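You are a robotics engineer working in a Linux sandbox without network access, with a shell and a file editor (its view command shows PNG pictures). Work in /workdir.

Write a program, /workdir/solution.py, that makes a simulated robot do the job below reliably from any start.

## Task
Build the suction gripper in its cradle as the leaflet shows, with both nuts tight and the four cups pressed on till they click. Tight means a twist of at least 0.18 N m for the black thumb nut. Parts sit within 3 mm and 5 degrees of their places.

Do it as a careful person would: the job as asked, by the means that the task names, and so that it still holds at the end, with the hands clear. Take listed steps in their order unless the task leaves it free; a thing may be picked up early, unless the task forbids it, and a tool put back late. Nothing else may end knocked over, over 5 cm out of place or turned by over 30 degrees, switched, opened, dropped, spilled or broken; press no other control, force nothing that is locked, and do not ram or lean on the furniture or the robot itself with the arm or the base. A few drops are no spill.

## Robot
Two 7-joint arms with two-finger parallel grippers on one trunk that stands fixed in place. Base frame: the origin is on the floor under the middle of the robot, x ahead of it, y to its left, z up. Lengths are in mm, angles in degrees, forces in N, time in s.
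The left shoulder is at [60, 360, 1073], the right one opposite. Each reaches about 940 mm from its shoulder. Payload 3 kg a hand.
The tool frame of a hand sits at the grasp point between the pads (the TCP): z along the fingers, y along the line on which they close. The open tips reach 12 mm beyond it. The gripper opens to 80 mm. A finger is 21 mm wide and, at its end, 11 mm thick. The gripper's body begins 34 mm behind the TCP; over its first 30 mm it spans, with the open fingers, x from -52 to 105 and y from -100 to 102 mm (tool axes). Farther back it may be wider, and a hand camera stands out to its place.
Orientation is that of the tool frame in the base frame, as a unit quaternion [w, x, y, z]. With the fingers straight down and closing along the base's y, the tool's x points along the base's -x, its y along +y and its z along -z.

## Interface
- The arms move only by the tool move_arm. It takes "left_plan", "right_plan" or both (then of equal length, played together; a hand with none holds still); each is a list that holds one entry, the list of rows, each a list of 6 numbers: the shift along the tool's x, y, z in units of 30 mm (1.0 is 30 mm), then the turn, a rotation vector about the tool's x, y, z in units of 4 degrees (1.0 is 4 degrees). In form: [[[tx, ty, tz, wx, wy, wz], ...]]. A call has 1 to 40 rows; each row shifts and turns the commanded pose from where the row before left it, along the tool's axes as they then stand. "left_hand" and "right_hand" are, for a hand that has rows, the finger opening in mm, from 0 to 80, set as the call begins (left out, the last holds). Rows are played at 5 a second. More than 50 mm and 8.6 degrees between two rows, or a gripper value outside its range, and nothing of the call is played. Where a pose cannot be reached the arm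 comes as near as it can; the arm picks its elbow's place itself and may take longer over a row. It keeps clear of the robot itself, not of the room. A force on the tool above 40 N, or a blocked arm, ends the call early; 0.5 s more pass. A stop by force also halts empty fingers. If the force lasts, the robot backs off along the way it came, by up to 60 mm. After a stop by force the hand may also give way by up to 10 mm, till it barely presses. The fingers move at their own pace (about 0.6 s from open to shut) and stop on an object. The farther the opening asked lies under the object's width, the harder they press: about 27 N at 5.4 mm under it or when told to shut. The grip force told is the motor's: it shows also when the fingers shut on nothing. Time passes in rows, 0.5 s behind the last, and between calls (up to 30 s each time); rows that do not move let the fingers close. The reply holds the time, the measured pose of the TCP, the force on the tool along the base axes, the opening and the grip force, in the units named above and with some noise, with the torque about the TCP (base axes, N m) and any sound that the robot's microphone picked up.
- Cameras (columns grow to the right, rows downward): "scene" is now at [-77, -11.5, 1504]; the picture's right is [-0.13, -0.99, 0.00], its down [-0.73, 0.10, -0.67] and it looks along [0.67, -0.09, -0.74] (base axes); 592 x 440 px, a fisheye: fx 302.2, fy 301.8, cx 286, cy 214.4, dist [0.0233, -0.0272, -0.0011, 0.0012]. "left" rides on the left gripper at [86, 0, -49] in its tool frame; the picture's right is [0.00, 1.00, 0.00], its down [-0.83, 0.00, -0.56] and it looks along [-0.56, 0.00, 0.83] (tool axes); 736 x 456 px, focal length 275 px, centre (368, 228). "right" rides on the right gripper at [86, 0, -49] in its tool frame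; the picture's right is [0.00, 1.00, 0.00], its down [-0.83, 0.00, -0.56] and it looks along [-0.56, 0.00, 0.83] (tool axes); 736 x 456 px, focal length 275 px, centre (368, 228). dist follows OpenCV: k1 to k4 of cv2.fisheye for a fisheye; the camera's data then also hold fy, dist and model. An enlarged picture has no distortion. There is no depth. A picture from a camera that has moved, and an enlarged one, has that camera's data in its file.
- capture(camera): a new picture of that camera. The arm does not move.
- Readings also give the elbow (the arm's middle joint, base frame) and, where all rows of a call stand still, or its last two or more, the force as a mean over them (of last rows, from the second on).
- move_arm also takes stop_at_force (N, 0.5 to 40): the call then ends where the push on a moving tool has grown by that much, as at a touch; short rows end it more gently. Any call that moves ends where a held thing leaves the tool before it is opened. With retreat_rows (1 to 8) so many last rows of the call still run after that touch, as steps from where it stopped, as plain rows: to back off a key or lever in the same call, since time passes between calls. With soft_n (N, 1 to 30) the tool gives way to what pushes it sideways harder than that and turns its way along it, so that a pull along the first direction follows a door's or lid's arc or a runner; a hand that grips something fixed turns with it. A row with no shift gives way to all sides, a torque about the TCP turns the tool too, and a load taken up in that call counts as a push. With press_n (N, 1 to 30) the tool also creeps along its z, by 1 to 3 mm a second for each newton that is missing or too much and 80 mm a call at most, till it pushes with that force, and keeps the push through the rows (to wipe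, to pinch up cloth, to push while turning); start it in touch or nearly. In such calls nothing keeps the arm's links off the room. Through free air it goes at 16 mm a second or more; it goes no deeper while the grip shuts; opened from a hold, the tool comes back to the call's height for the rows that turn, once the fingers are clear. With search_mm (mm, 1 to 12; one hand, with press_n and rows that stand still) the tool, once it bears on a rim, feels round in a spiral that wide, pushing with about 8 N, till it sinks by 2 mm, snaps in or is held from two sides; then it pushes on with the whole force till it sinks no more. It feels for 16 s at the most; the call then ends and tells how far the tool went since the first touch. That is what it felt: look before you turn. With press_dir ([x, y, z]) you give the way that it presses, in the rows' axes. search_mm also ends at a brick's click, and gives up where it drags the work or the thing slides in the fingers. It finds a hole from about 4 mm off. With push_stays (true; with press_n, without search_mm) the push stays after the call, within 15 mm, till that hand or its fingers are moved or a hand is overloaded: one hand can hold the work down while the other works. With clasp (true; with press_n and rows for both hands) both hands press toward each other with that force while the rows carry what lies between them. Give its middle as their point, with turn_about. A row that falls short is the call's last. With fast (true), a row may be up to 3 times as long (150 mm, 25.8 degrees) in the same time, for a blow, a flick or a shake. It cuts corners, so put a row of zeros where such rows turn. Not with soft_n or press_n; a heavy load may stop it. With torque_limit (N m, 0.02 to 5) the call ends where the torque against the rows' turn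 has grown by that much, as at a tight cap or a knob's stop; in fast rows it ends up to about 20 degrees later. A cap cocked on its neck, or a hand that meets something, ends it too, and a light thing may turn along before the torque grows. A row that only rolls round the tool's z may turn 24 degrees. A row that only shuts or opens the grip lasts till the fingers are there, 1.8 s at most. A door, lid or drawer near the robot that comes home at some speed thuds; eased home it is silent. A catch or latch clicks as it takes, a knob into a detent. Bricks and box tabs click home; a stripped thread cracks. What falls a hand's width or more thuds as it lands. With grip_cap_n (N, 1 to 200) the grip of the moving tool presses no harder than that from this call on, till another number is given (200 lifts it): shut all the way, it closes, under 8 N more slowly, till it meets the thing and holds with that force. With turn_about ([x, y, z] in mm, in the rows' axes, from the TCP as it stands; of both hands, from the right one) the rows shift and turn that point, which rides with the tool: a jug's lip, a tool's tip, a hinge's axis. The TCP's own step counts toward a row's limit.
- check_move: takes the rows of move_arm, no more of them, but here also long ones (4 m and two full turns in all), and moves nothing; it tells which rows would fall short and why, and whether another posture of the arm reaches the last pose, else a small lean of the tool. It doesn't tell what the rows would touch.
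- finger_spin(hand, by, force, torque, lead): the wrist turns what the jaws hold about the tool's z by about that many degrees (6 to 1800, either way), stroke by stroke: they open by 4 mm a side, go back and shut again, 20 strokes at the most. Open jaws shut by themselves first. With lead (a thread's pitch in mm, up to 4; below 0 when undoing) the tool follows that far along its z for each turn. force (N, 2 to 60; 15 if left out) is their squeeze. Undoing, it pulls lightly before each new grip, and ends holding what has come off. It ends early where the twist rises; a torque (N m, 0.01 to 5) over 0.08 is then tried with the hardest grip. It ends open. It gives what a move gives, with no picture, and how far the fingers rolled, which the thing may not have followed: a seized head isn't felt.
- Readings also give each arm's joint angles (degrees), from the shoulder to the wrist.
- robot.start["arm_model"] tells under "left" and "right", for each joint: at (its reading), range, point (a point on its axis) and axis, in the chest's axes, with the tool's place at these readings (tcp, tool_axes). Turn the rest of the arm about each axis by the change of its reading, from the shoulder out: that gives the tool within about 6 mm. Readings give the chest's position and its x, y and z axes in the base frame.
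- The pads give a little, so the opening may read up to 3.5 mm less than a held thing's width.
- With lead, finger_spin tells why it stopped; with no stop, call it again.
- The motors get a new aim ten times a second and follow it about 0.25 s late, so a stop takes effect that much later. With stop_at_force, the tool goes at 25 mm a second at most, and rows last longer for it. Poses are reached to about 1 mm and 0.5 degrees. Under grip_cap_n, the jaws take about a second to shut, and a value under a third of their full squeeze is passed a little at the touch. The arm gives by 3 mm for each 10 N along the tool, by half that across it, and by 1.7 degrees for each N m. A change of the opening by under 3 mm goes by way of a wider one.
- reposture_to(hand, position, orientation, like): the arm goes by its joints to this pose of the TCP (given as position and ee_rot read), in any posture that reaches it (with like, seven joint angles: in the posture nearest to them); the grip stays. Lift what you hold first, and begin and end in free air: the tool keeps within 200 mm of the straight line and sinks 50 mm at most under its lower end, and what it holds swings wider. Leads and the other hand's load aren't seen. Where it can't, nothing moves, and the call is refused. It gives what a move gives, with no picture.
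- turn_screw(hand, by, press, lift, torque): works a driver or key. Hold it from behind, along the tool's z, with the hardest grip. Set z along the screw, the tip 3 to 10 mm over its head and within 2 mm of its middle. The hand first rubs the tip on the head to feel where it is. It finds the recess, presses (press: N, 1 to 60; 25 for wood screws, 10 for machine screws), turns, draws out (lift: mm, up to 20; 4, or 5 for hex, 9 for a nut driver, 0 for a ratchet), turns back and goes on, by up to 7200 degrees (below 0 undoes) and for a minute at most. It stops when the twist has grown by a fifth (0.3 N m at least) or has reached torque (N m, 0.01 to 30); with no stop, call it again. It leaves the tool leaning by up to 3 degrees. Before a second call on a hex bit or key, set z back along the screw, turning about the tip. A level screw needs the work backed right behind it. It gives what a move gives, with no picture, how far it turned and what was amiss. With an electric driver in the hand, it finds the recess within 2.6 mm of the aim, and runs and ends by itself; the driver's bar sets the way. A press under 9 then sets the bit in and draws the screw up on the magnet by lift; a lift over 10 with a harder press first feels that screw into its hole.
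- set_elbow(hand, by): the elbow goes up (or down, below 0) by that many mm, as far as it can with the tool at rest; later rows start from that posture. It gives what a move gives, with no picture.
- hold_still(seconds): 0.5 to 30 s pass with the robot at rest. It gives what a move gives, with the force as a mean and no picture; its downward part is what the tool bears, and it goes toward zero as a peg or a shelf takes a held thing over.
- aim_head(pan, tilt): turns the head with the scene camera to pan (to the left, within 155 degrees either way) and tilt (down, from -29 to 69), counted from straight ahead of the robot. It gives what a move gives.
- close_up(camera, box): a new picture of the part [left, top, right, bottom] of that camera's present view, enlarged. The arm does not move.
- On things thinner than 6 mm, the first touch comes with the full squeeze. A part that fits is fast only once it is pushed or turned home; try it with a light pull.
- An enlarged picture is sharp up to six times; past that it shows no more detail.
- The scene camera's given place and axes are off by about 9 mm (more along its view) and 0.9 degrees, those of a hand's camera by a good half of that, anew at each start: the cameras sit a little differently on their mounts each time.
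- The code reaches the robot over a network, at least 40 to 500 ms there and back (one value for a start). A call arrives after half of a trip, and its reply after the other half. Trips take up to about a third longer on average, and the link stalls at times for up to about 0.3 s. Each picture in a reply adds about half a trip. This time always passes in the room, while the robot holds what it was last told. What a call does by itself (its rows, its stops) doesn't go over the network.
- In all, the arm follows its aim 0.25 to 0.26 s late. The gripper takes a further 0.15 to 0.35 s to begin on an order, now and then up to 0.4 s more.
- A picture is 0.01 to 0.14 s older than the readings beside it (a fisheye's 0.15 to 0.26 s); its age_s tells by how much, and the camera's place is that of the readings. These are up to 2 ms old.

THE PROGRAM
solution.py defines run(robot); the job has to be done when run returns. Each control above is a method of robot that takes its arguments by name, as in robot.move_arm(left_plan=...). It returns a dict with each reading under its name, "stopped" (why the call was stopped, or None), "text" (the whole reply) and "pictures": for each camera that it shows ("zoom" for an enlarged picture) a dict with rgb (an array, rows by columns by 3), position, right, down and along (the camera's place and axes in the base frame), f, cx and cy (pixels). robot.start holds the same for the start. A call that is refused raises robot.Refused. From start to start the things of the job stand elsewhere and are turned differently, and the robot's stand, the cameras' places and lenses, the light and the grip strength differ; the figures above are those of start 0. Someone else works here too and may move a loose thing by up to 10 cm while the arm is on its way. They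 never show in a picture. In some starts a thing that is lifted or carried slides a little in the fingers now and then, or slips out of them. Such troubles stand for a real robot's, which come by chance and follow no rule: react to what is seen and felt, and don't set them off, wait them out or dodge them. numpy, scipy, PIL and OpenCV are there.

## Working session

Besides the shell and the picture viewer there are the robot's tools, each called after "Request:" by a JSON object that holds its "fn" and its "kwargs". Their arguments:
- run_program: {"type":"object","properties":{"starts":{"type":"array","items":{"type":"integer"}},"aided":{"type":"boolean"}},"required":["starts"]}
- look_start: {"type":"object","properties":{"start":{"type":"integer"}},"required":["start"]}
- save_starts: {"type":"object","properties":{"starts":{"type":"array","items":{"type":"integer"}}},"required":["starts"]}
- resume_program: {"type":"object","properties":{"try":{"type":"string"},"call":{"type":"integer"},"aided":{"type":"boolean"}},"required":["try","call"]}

Start 0 reads:
clock: 0.0
left_position: [406.4, 57.1, 1074.3]
left_ee_rot: [0.0, 0.0, 1.0, 0.0]
left_contact_force: [0.2, 0.0, 0.1]
left_moment: [0.0, -0.05, 0.0]
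left_opening: 79.7
left_finger_force: 0.0
left_joint angles: [-8.4, -22.1, 46.1, 134.1, 17.7, 62.7, 27.1]
left_elbow: [3.0, 291.5, 1387.7]
right_position: [448.4, -283.5, 1103.6]
right_ee_rot: [0.0, 0.0, 1.0, 0.0]
right_contact_force: [-0.3, 0.2, 0.0]
right_moment: [0.04, 0.02, 0.02]
right_opening: 80.0
right_finger_force: 0.1
right_joint angles: [5.6, -28.3, 4.9, 142.0, 2.5, 66.2, 8.9]
right_elbow: [-15.3, -362.6, 1391.7]
chest position: [0.0, 0.1, 1073.0]
chest axes: [[1.0, 0.0, 0.0], [0.0, 1.0, 0.0], [0.0, 0.0, 1.0]]
head pan, tilt: [-7.5, 47.6]
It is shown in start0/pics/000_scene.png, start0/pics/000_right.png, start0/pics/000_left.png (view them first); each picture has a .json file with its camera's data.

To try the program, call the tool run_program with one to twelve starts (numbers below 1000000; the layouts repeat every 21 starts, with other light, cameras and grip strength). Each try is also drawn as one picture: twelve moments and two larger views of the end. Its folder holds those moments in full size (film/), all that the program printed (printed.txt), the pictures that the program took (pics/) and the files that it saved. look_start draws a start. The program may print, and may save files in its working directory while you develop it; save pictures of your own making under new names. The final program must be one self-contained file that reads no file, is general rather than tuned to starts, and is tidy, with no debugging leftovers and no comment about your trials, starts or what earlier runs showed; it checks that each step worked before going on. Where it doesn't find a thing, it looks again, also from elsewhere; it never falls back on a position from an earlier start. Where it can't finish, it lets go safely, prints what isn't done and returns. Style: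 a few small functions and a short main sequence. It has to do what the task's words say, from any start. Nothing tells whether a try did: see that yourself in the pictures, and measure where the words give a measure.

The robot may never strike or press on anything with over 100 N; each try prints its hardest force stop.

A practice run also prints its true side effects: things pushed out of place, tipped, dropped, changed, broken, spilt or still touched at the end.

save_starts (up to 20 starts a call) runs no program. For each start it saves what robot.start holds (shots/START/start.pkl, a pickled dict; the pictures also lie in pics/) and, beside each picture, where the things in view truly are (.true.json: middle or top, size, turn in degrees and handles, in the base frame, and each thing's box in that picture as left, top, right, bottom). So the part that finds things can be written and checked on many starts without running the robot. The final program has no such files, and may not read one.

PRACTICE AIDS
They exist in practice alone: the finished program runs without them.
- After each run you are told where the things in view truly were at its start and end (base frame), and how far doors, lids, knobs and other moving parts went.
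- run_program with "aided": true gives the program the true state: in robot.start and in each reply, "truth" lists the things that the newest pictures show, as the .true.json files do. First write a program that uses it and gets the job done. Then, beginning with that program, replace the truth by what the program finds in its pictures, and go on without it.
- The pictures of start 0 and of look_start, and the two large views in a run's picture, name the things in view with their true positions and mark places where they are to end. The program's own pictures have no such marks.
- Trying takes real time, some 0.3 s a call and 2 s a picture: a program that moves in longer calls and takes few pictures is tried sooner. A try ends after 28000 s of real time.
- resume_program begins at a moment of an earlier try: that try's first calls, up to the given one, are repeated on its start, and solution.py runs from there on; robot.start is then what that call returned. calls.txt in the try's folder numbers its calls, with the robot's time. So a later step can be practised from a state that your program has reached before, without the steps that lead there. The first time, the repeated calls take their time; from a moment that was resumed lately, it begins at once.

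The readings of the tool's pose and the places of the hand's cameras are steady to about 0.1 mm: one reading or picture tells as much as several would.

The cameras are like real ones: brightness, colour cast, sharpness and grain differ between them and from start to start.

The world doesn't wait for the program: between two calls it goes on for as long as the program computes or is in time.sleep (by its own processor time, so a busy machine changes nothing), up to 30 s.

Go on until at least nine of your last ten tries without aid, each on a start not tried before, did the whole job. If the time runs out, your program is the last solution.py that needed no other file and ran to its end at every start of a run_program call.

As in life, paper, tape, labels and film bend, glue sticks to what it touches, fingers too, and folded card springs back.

```bash
cd /workdir; ls -laR . | head -50; nproc; free -g; python3 -c "import cv2, scipy, numpy; print(cv2.__version__, scipy.__version__, numpy.__version__)"; for f in start0/pics/*.json; do echo $f; cat $f; echo; done
```

```text
.:
total 16
drwxr-xr-x  4 agent agent 4096 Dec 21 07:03 .
drwxr-xr-x 22 root  root  4096 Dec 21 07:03 ..
drwxr-xr-x  2 agent agent 4096 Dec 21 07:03 pics
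drwxr-xr-x  3 agent agent 4096 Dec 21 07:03 start0

./pics:
total 8
drwxr-xr-x 2 agent agent 4096 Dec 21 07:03 .
drwxr-xr-x 4 agent agent 4096 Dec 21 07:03 ..

./start0:
total 12
drwxr-xr-x 3 agent agent 4096 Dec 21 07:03 .
drwxr-xr-x 4 agent agent 4096 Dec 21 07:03 ..
drwxr-xr-x 2 agent agent 4096 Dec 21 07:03 pics

./start0/pics:
total 1132
drwxr-xr-x 2 agent agent   4096 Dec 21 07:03 .
drwxr-xr-x 3 agent agent   4096 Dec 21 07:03 ..
-rw-r--r-- 1 agent agent    191 Jan  1  1970 000_left.json
-rw-r--r-- 1 agent agent 397749 Jan  1  1970 000_left.png
-rw-r--r-- 1 agent agent    195 Jan  1  1970 000_right.json
-rw-r--r-- 1 agent agent 414852 Jan  1  1970 000_right.png
-rw-r--r-- 1 agent agent    274 Jan  1  1970 000_scene.json
-rw-r--r-- 1 agent agent 318857 Jan  1  1970 000_scene.png
2
               total        used        free      shared  buff/cache   available
Mem:               3           0           3           0           0           3
Swap:              0           0           0
4.12.0 1.16.1 2.3.5
start0/pics/000_left.json
{"position": [320.6, 56.4, 1123.0], "right": [-0.002, 1.0, -0.001], "down": [0.8276, 0.0022, 0.5614], "along": [0.5614, 0.0003, -0.8276], "f": 274.7, "cx": 368.0, "cy": 228.0, "age_s": 0.089}
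start0/pics/000_right.json
{"position": [362.5, -283.6, 1152.3], "right": [-0.0018, 1.0, -0.0011], "down": [0.8279, 0.0022, 0.5608], "along": [0.5608, 0.0001, -0.8279], "f": 274.7, "cx": 368.0, "cy": 228.0, "age_s": 0.065}
start0/pics/000_scene.json
{"position": [-77.0, -11.5, 1504.0], "right": [-0.1309, -0.9914, 0.0], "down": [-0.7315, 0.0966, -0.6749], "along": [0.6691, -0.0883, -0.7379], "f": 302.2, "cx": 286.0, "cy": 214.4, "fy": 301.8, "dist": [0.0233, -0.0272, -0.0011, 0.0012], "model": "fisheye", "age_s": 0.176}
```

View /workdir/start0/pics/000_scene.png

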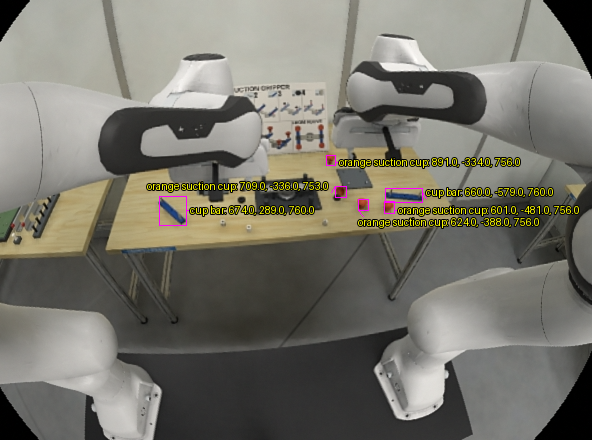

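View /workdir/start0/pics/000_right.png

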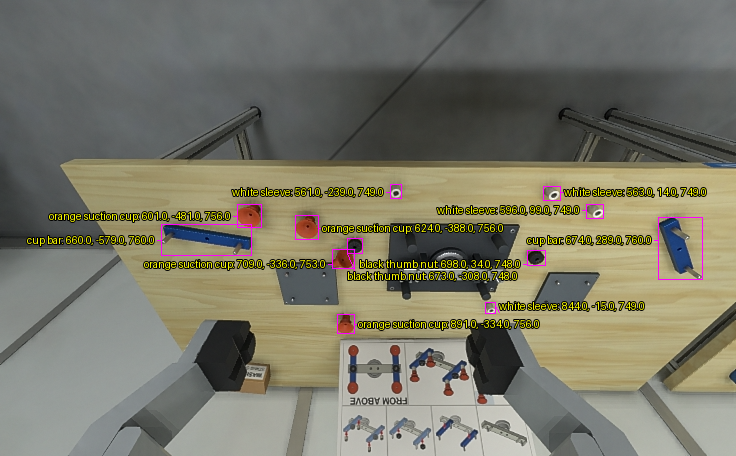

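View /workdir/start0/pics/000_left.png

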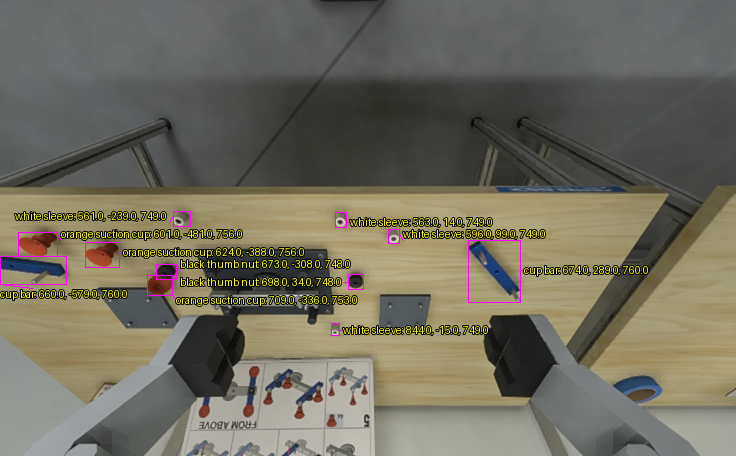

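Request:
{"fn": "save_starts", "kwargs": {"starts": [0,1,2,3,4,5,6,7,8,9,10,11,12,13,14,15,16,17,18,19]}}

```text
shots/0: start.pkl, pics/000_scene.true.json, pics/000_right.true.json, pics/000_left.true.json
shots/1: start.pkl, pics/000_scene.true.json, pics/000_right.true.json, pics/000_left.true.json
shots/2: start.pkl, pics/000_scene.true.json, pics/000_right.true.json, pics/000_left.true.json
shots/3: start.pkl, pics/000_scene.true.json, pics/000_right.true.json, pics/000_left.true.json
shots/4: start.pkl, pics/000_scene.true.json, pics/000_right.true.json, pics/000_left.true.json
shots/5: start.pkl, pics/000_scene.true.json, pics/000_right.true.json, pics/000_left.true.json
shots/6: start.pkl, pics/000_scene.true.json, pics/000_right.true.json, pics/000_left.true.json
shots/7: start.pkl, pics/000_scene.true.json, pics/000_right.true.json, pics/000_left.true.json
shots/8: start.pkl, pics/000_scene.true.json, pics/000_right.true.json, pics/000_left.true.json
shots/9: start.pkl, pics/000_scene.true.json, pics/000_right.true.json, pics/000_left.true.json
shots/10: start.pkl, pics/000_scene.true.json, pics/000_right.true.json, pics/000_left.true.json
shots/11: start.pkl, pics/000_scene.true.json, pics/000_right.true.json, pics/000_left.true.json
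shots/12: start.pkl, pics/000_scene.true.json, pics/000_right.true.json, pics/000_left.true.json
shots/13: start.pkl, pics/000_scene.true.json, pics/000_right.true.json, pics/000_left.true.json
shots/14: start.pkl, pics/000_scene.true.json, pics/000_right.true.json, pics/000_left.true.json
shots/15: start.pkl, pics/000_scene.true.json, pics/000_right.true.json, pics/000_left.true.json
shots/16: start.pkl, pics/000_scene.true.json, pics/000_right.true.json, pics/000_left.true.json
shots/17: start.pkl, pics/000_scene.true.json, pics/000_right.true.json, pics/000_left.true.json
shots/18: start.pkl, pics/000_scene.true.json, pics/000_right.true.json, pics/000_left.true.json
shots/19: start.pkl, pics/000_scene.true.json, pics/000_right.true.json, pics/000_left.true.json
```

```bash
cd /workdir; cat > solution.py <<'EOF'
import numpy as np, pickle
def run(robot):
    s = robot.start
    print({k: v for k, v in s.items() if k not in ('pictures',)})
    print(dir(robot))
    r = robot.close_up(camera="scene", box=[225, 70, 345, 160])
    print(r['text'])
    r = robot.close_up(camera="right", box=[330, 330, 530, 456])
    r = robot.close_up(camera="right", box=[370, 200, 540, 310])
    r = robot.close_up(camera="scene", box=[240, 160, 340, 230])
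EOF
```

```text
(no output)
```

Request:
{"fn": "run_program", "kwargs": {"starts": [0], "aided": true}}

```text
start 0: the program ran to its end; ended at 1 s after 4 calls; force stops 0; side effects: none; picture: runs/002_start0/film.png
truly, at the start (base frame, mm): cup bar middle [674.0, 289.0, 760.0], turned -48.0 degrees; white sleeve middle [596.0, 99.0, 749.0], turned -114.0 degrees; white sleeve middle [561.0, -239.0, 749.0], turned -101.0 degrees; cup bar middle [660.0, -579.0, 760.0], turned 169.0 degrees; white sleeve middle [844.0, -15.0, 749.0], turned -55.0 degrees; white sleeve middle [563.0, 14.0, 749.0], turned 140.0 degrees; black thumb nut middle [698.0, 34.0, 748.0], turned 146.0 degrees; orange suction cup middle [891.0, -334.0, 756.0], turned 157.0 degrees; orange suction cup middle [624.0, -388.0, 756.0], turned 30.0 degrees; black thumb nut middle [673.0, -308.0, 748.0], turned -85.0 degrees; orange suction cup middle [601.0, -481.0, 756.0], turned -65.0 degrees; orange suction cup middle [709.0, -336.0, 753.0], turned 9.0 degrees
truly, at the end (base frame, mm): cup bar middle [674.0, 289.0, 760.0], turned -48.0 degrees; white sleeve middle [596.0, 99.0, 749.0], turned -114.0 degrees; white sleeve middle [561.0, -239.0, 749.0], turned -101.0 degrees; cup bar middle [660.0, -579.0, 760.0], turned 169.0 degrees; white sleeve middle [844.0, -15.0, 749.0], turned -55.0 degrees; white sleeve middle [563.0, 14.0, 749.0], turned 140.0 degrees; black thumb nut middle [698.0, 34.0, 748.0], turned 146.0 degrees; orange suction cup middle [891.0, -334.0, 756.0], turned 157.0 degrees; orange suction cup middle [624.0, -388.0, 756.0], turned 30.0 degrees; black thumb nut middle [673.0, -308.0, 748.0], turned -85.0 degrees; orange suction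 cup middle [601.0, -481.0, 756.0], turned -65.0 degrees; orange suction cup middle [709.0, -336.0, 753.0], turned 9.0 degrees
 'centre': [624.0, -388.0, 756.0], 'size': [38.0, 38.0, 32.0], 'yaw': 30.0, 'tilt': 0, 'foot_top_z': [740.0, 771.0]}, {'name': 'black thumb nut', 'centre': [673.0, -308.0, 748.0], 'size': [28.0, 28.0, 17.0], 'yaw': -85.0, 'tilt': 0, 'foot_top_z': [740.0, 757.0]}, {'name': 'orange suction cup', 'centre': [601.0, -481.0, 756.0], 'size': [38.0, 38.0, 32.0], 'yaw': -65.0, 'tilt': 0, 'foot_top_z': [740.0, 771.0]}, {'name': 'orange suction cup', 'centre': [709.0, -336.0, 753.0], 'size': [38.0, 38.0, 32.0], 'yaw': 9.0, 'tilt': 70, 'foot_top_z': [724.0, 782.0]}], 'arm_model': {'left': {'at': [-8.45, -22.08, 46.06, 134.13, 17.73, 62.73, 27.1], 'range': [[-164.0, 164.0], [-99.0, 99.0], [-164.0, 164.0], [6.0, 174.0], [-164.0, 164.0], [-33.0, 179.0], [-209.0, 119.0]], 'point': [[60.0, 360.0, 0.0], [60.0, 360.0, 0.0], [-57.5, 342.6, 292.8], [3.7, 291.6, 314.3], [328.2, 97.3, 208.3], [328.2, 97.3, 208.3], [406.5, 57.2, 101.3]], 'axis': [[0.0, 0.0, -1.0], [-0.1469, 0.9892, 0.0], [0.3718, 0.0552, -0.9267], [0.5581, 0.7844, 0.2707], [-0.7913, 0.405, 0.4581], [0.4556, 0.8902, 0.0], [-0.0001, 0.0, 1.0]], 'slides': [False, False, False, False, False, False, False], 'tcp': [406.5, 57.2, 1.3], 'tool_axes': [[-1.0, 0.0, -0.0001], [0.0, 1.0, 0.0], [0.0001, 0.0, -1.0]]}, 'right': {'at': [5.64, -28.33, 4.91, 142.04, 2.54, 66.25, 8.95], 'range': [[-164.0, 164.0], [-99.0, 99.0], [-164.0, 164.0], [6.0, 174.0], [-164.0, 164.0], [-33.0, 179.0], [-209.0, 119.0]], 'point': [[60.0, -360.0, 0.0], [60.0, -360.0, 0.0], [-89.2, -374.7, 278.1], [-17.9, -360.6, 317.2], [361.5, -297.2, 237.8], [361.5, -297.2, 237.8], [448.4, -283.5, 130.7]], 'axis': [[0.0, 0.0, 1.0], [-0.0983, 0.9952, 0.0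], [-0.4723, -0.0467, 0.8802], [-0.173, 0.9841, -0.0406], [0.904, 0.1423, -0.4031], [-0.1555, 0.9878, -0.0001], [-0.0003, -0.0001, -1.0]], 'slides': [False, False, False, False, False, False, False], 'tcp': [448.3, -283.5, 30.7], 'tool_axes': [[-1.0, 0.0001, 0.0003], [0.0001, 1.0, -0.0001], [-0.0003, -0.0001, -1.0]]}}}
['Refused', '__class__', '__delattr__', '__dict__', '__dir__', '__doc__', '__eq__', '__firstlineno__', '__format__', '__ge__', '__getattr__', '__getattribute__', '__getstate__', '__gt__', '__hash__', '__init__', '__init_subclass__', '__le__', '__lt__', '__module__', '__ne__', '__new__', '__reduce__', '__reduce_ex__', '__repr__', '__setattr__', '__sizeof__', '__static_attributes__', '__str__', '__subclasshook__', '__weakref__', '_answer', '_n', 'start']
4.51 times; it has an f, cx and cy of its own
```

```bash
cd /workdir; ls -R runs | head -50; cat runs/002_start0/calls.txt; head -c 5000 runs/002_start0/printed.txt; cat shots/0/pics/000_right.true.json
```

```text
runs:
002_start0

runs/002_start0:
calls.txt
film
film.png
pics
printed.txt
solution.py

runs/002_start0/film:
00_0s.png
01_0s.png
02_0s.png
03_0s.png
04_0s.png
05_0s.png
06_1s.png
07_1s.png
08_1s.png
09_1s.png
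10_1s.png
11_1s.png

runs/002_start0/pics:
000_left.json
000_left.png
000_right.json
000_right.png
000_scene.json
000_scene.png
001_zoom.json
001_zoom.png
002_zoom.json
002_zoom.png
003_zoom.json
003_zoom.png
004_zoom.json
004_zoom.png
1 0.2 s close_up
2 0.5 s close_up
3 0.7 s close_up
4 1.0 s close_up
{'stopped': None, 'text': 'clock: 0.0\nleft_position: [406.4, 57.1, 1074.3]\nleft_ee_rot: [0.0, 0.0, 1.0, 0.0]\nleft_contact_force: [0.2, 0.0, 0.1]\nleft_moment: [0.0, -0.05, 0.0]\nleft_opening: 79.7\nleft_finger_force: 0.0\nleft_joint angles: [-8.4, -22.1, 46.1, 134.1, 17.7, 62.7, 27.1]\nleft_elbow: [3.0, 291.5, 1387.7]\nright_position: [448.4, -283.5, 1103.6]\nright_ee_rot: [0.0, 0.0, 1.0, 0.0]\nright_contact_force: [-0.3, 0.2, 0.0]\nright_moment: [0.04, 0.02, 0.02]\nright_opening: 80.0\nright_finger_force: 0.1\nright_joint angles: [5.6, -28.3, 4.9, 142.0, 2.5, 66.2, 8.9]\nright_elbow: [-15.3, -362.6, 1391.7]\nchest position: [0.0, 0.1, 1073.0]\nchest axes: [[1.0, 0.0, 0.0], [0.0, 1.0, 0.0], [0.0, 0.0, 1.0]]\nhead pan, tilt: [-7.5, 47.6]', 'clock': 0.0, 'left_position': [406.4, 57.1, 1074.3], 'left_ee_rot': [0.0, 0.0, 1.0, 0.0], 'left_contact_force': [0.2, 0.0, 0.1], 'left_moment': [0.0, -0.05, 0.0], 'left_opening': 79.7, 'left_finger_force': 0.0, 'left_joint angles': [-8.4, -22.1, 46.1, 134.1, 17.7, 62.7, 27.1], 'left_elbow': [3.0, 291.5, 1387.7], 'right_position': [448.4, -283.5, 1103.6], 'right_ee_rot': [0.0, 0.0, 1.0, 0.0], 'right_contact_force': [-0.3, 0.2, 0.0], 'right_moment': [0.04, 0.02, 0.02], 'right_opening': 80.0, 'right_finger_force': 0.1, 'right_joint angles': [5.6, -28.3, 4.9, 142.0, 2.5, 66.2, 8.9], 'right_elbow': [-15.3, -362.6, 1391.7], 'chest position': [0.0, 0.1, 1073.0], 'chest axes': [[1.0, 0.0, 0.0], [0.0, 1.0, 0.0], [0.0, 0.0, 1.0]], 'head pan, tilt':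 [-7.5, 47.6], 'truth': [{'name': 'cup bar', 'centre': [674.0, 289.0, 760.0], 'size': [22.0, 150.0, 40.0], 'yaw': -48.0, 'tilt': 0, 'foot_top_z': [740.0, 780.0]}, {'name': 'white sleeve', 'centre': [596.0, 99.0, 749.0], 'size': [16.0, 16.0, 18.0], 'yaw': -114.0, 'tilt': 0, 'foot_top_z': [740.0, 758.0]}, {'name': 'white sleeve', 'centre': [561.0, -239.0, 749.0], 'size': [16.0, 16.0, 18.0], 'yaw': -101.0, 'tilt': 0, 'foot_top_z': [740.0, 758.0]}, {'name': 'cup bar', 'centre': [660.0, -579.0, 760.0], 'size': [22.0, 150.0, 40.0], 'yaw': 169.0, 'tilt': 0, 'foot_top_z': [740.0, 780.0]}, {'name': 'white sleeve', 'centre': [844.0, -15.0, 749.0], 'size': [16.0, 16.0, 18.0], 'yaw': -55.0, 'tilt': 0, 'foot_top_z': [740.0, 758.0]}, {'name': 'white sleeve', 'centre': [563.0, 14.0, 749.0], 'size': [16.0, 16.0, 18.0], 'yaw': 140.0, 'tilt': 0, 'foot_top_z': [740.0, 758.0]}, {'name': 'black thumb nut', 'centre': [698.0, 34.0, 748.0], 'size': [28.0, 28.0, 17.0], 'yaw': 146.0, 'tilt': 0, 'foot_top_z': [740.0, 757.0]}, {'name': 'orange suction cup', 'centre': [891.0, -334.0, 756.0], 'size': [38.0, 38.0, 32.0], 'yaw': 157.0, 'tilt': 0, 'foot_top_z': [740.0, 771.0]}, {'name': 'orange suction cup', 'centre': [624.0, -388.0, 756.0], 'size': [38.0, 38.0, 32.0], 'yaw': 30.0, 'tilt': 0, 'foot_top_z': [740.0, 771.0]}, {'name': 'black thumb nut', 'centre': [673.0, -308.0, 748.0], 'size': [28.0, 28.0, 17.0], 'yaw': -85.0, 'tilt': 0, 'foot_top_z': [740.0, 757.0]}, {'name': 'orange suction cup', 'centre': [601.0, -481.0, 756.0], 'size': [38.0, 38.0, 32.0], 'yaw': -65.0, 'tilt': 0, 'foot_top_z': [740.0, 771.0]}, {'name': 'orange suction cup', 'centre': [709.0, -336.0, 753.0], 'size': [38.0, 38.0, 32.0], 'yaw': 9.0, 'tilt': 70, 'foot_top_z': [724.0, 782.0]}], 'arm_model': {'left': {'at': [-8.45, -22.08,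 46.06, 134.13, 17.73, 62.73, 27.1], 'range': [[-164.0, 164.0], [-99.0, 99.0], [-164.0, 164.0], [6.0, 174.0], [-164.0, 164.0], [-33.0, 179.0], [-209.0, 119.0]], 'point': [[60.0, 360.0, 0.0], [60.0, 360.0, 0.0], [-57.5, 342.6, 292.8], [3.7, 291.6, 314.3], [328.2, 97.3, 208.3], [328.2, 97.3, 208.3], [406.5, 57.2, 101.3]], 'axis': [[0.0, 0.0, -1.0], [-0.1469, 0.9892, 0.0], [0.3718, 0.0552, -0.9267], [0.5581, 0.7844, 0.2707], [-0.7913, 0.405, 0.4581], [0.4556, 0.8902, 0.0], [-0.0001, 0.0, 1.0]], 'slides': [False, False, False, False, False, False, False], 'tcp': [406.5, 57.2, 1.3], 'tool_axes': [[-1.0, 0.0, -0.0001], [0.0, 1.0, 0.0], [0.0001, 0.0, -1.0]]}, 'right': {'at': [5.64, -28.33, 4.91, 142.04, 2.54, 66.25, 8.95], 'range': [[-164.0, 164.0], [-99.0, 99.0], [-164.0, 164.0], [6.0, 174.0], [-164.0, 164.0], [-33.0, 179.0], [-209.0, 119.0]], 'point': [[60.0, -360.0, 0.0], [60.0, -360.0, 0.0], [-89.2, -374.7, 278.1], [-17.9, -360.6, 317.2], [361.5, -297.2, 237.8], [361.5, -297.2, 237.8], [448.4, -283.5, 130.7]], 'axis': [[0.0, 0.0, 1.0], [-0.0983, 0.9952, 0.0], [-0.4723, -0.0467, 0.8802], [-0.173, 0.9841, -0.0406], [0.904, 0.1423, -0.4031], [-0.1555, 0.9878, -0.0001], [-0.0003, -0.0001, -1.0]], 'slides': [False, False, False, False, False, False, False], 'tcp': [448.3, -283.5, 30.7], 'tool_axes': [[-1.0, 0.0001, 0.0003], [0.0001, 1.0, -0.0001], [-0.0003, -0.0001, -1.0]]}}}
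['Refused', '__class__', '__delattr__', '__dict__', '__dir__', '__doc__', '__eq__', '__firstlineno__', '__format__', '__ge__', '__getattr__', '__getattribute__', '__getstate__', '__gt__', '__hash__', '__init__', '__init_subclass__', '__le__', '__lt__', '__module__', '__ne__', '__new__', '__reduce__', '__red{"time_s": 0.0, "things": [{"name": "cup bar", "centre": [674.0, 289.0, 760.0], "size": [22.0, 150.0, 40.0], "yaw": -48.0, "tilt": 0, "foot_top_z": [740.0, 780.0], "box": [658, 217, 702, 279]}, {"name": "white sleeve", "centre": [596.0, 99.0, 749.0], "size": [16.0, 16.0, 18.0], "yaw": -114.0, "tilt": 0, "foot_top_z": [740.0, 758.0], "box": [586, 204, 603, 218]}, {"name": "white sleeve", "centre": [561.0, -239.0, 749.0], "size": [16.0, 16.0, 18.0], "yaw": -101.0, "tilt": 0, "foot_top_z": [740.0, 758.0], "box": [390, 184, 401, 198]}, {"name": "cup bar", "centre": [660.0, -579.0, 760.0], "size": [22.0, 150.0, 40.0], "yaw": 169.0, "tilt": 0, "foot_top_z": [740.0, 780.0], "box": [161, 224, 251, 255]}, {"name": "white sleeve", "centre": [844.0, -15.0, 749.0], "size": [16.0, 16.0, 18.0], "yaw": -55.0, "tilt": 0, "foot_top_z": [740.0, 758.0], "box": [485, 302, 495, 313]}, {"name": "white sleeve", "centre": [563.0, 14.0, 749.0], "size": [16.0, 16.0, 18.0], "yaw": 140.0, "tilt": 0, "foot_top_z": [740.0, 758.0], "box": [543, 186, 560, 200]}, {"name": "black thumb nut", "centre": [698.0, 34.0, 748.0], "size": [28.0, 28.0, 17.0], "yaw": 146.0, "tilt": 0, "foot_top_z": [740.0, 757.0], "box": [527, 250, 545, 265]}, {"name": "orange suction cup", "centre": [891.0, -334.0, 756.0], "size": [38.0, 38.0, 32.0], "yaw": 157.0, "tilt": 0, "foot_top_z": [740.0, 771.0], "box": [337, 314, 354, 333]}, {"name": "orange suction cup", "centre": [624.0, -388.0, 756.0], "size": [38.0, 38.0, 32.0], "yaw":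 30.0, "tilt": 0, "foot_top_z": [740.0, 771.0], "box": [295, 215, 318, 239]}, {"name": "black thumb nut", "centre": [673.0, -308.0, 748.0], "size": [28.0, 28.0, 17.0], "yaw": -85.0, "tilt": 0, "foot_top_z": [740.0, 757.0], "box": [347, 238, 362, 253]}, {"name": "orange suction cup", "centre": [601.0, -481.0, 756.0], "size": [38.0, 38.0, 32.0], "yaw": -65.0, "tilt": 0, "foot_top_z": [740.0, 771.0], "box": [237, 204, 261, 227]}, {"name": "orange suction cup", "centre": [709.0, -336.0, 753.0], "size": [38.0, 38.0, 32.0], "yaw": 9.0, "tilt": 70, "foot_top_z": [724.0, 782.0], "box": [332, 249, 354, 268]}]}
```

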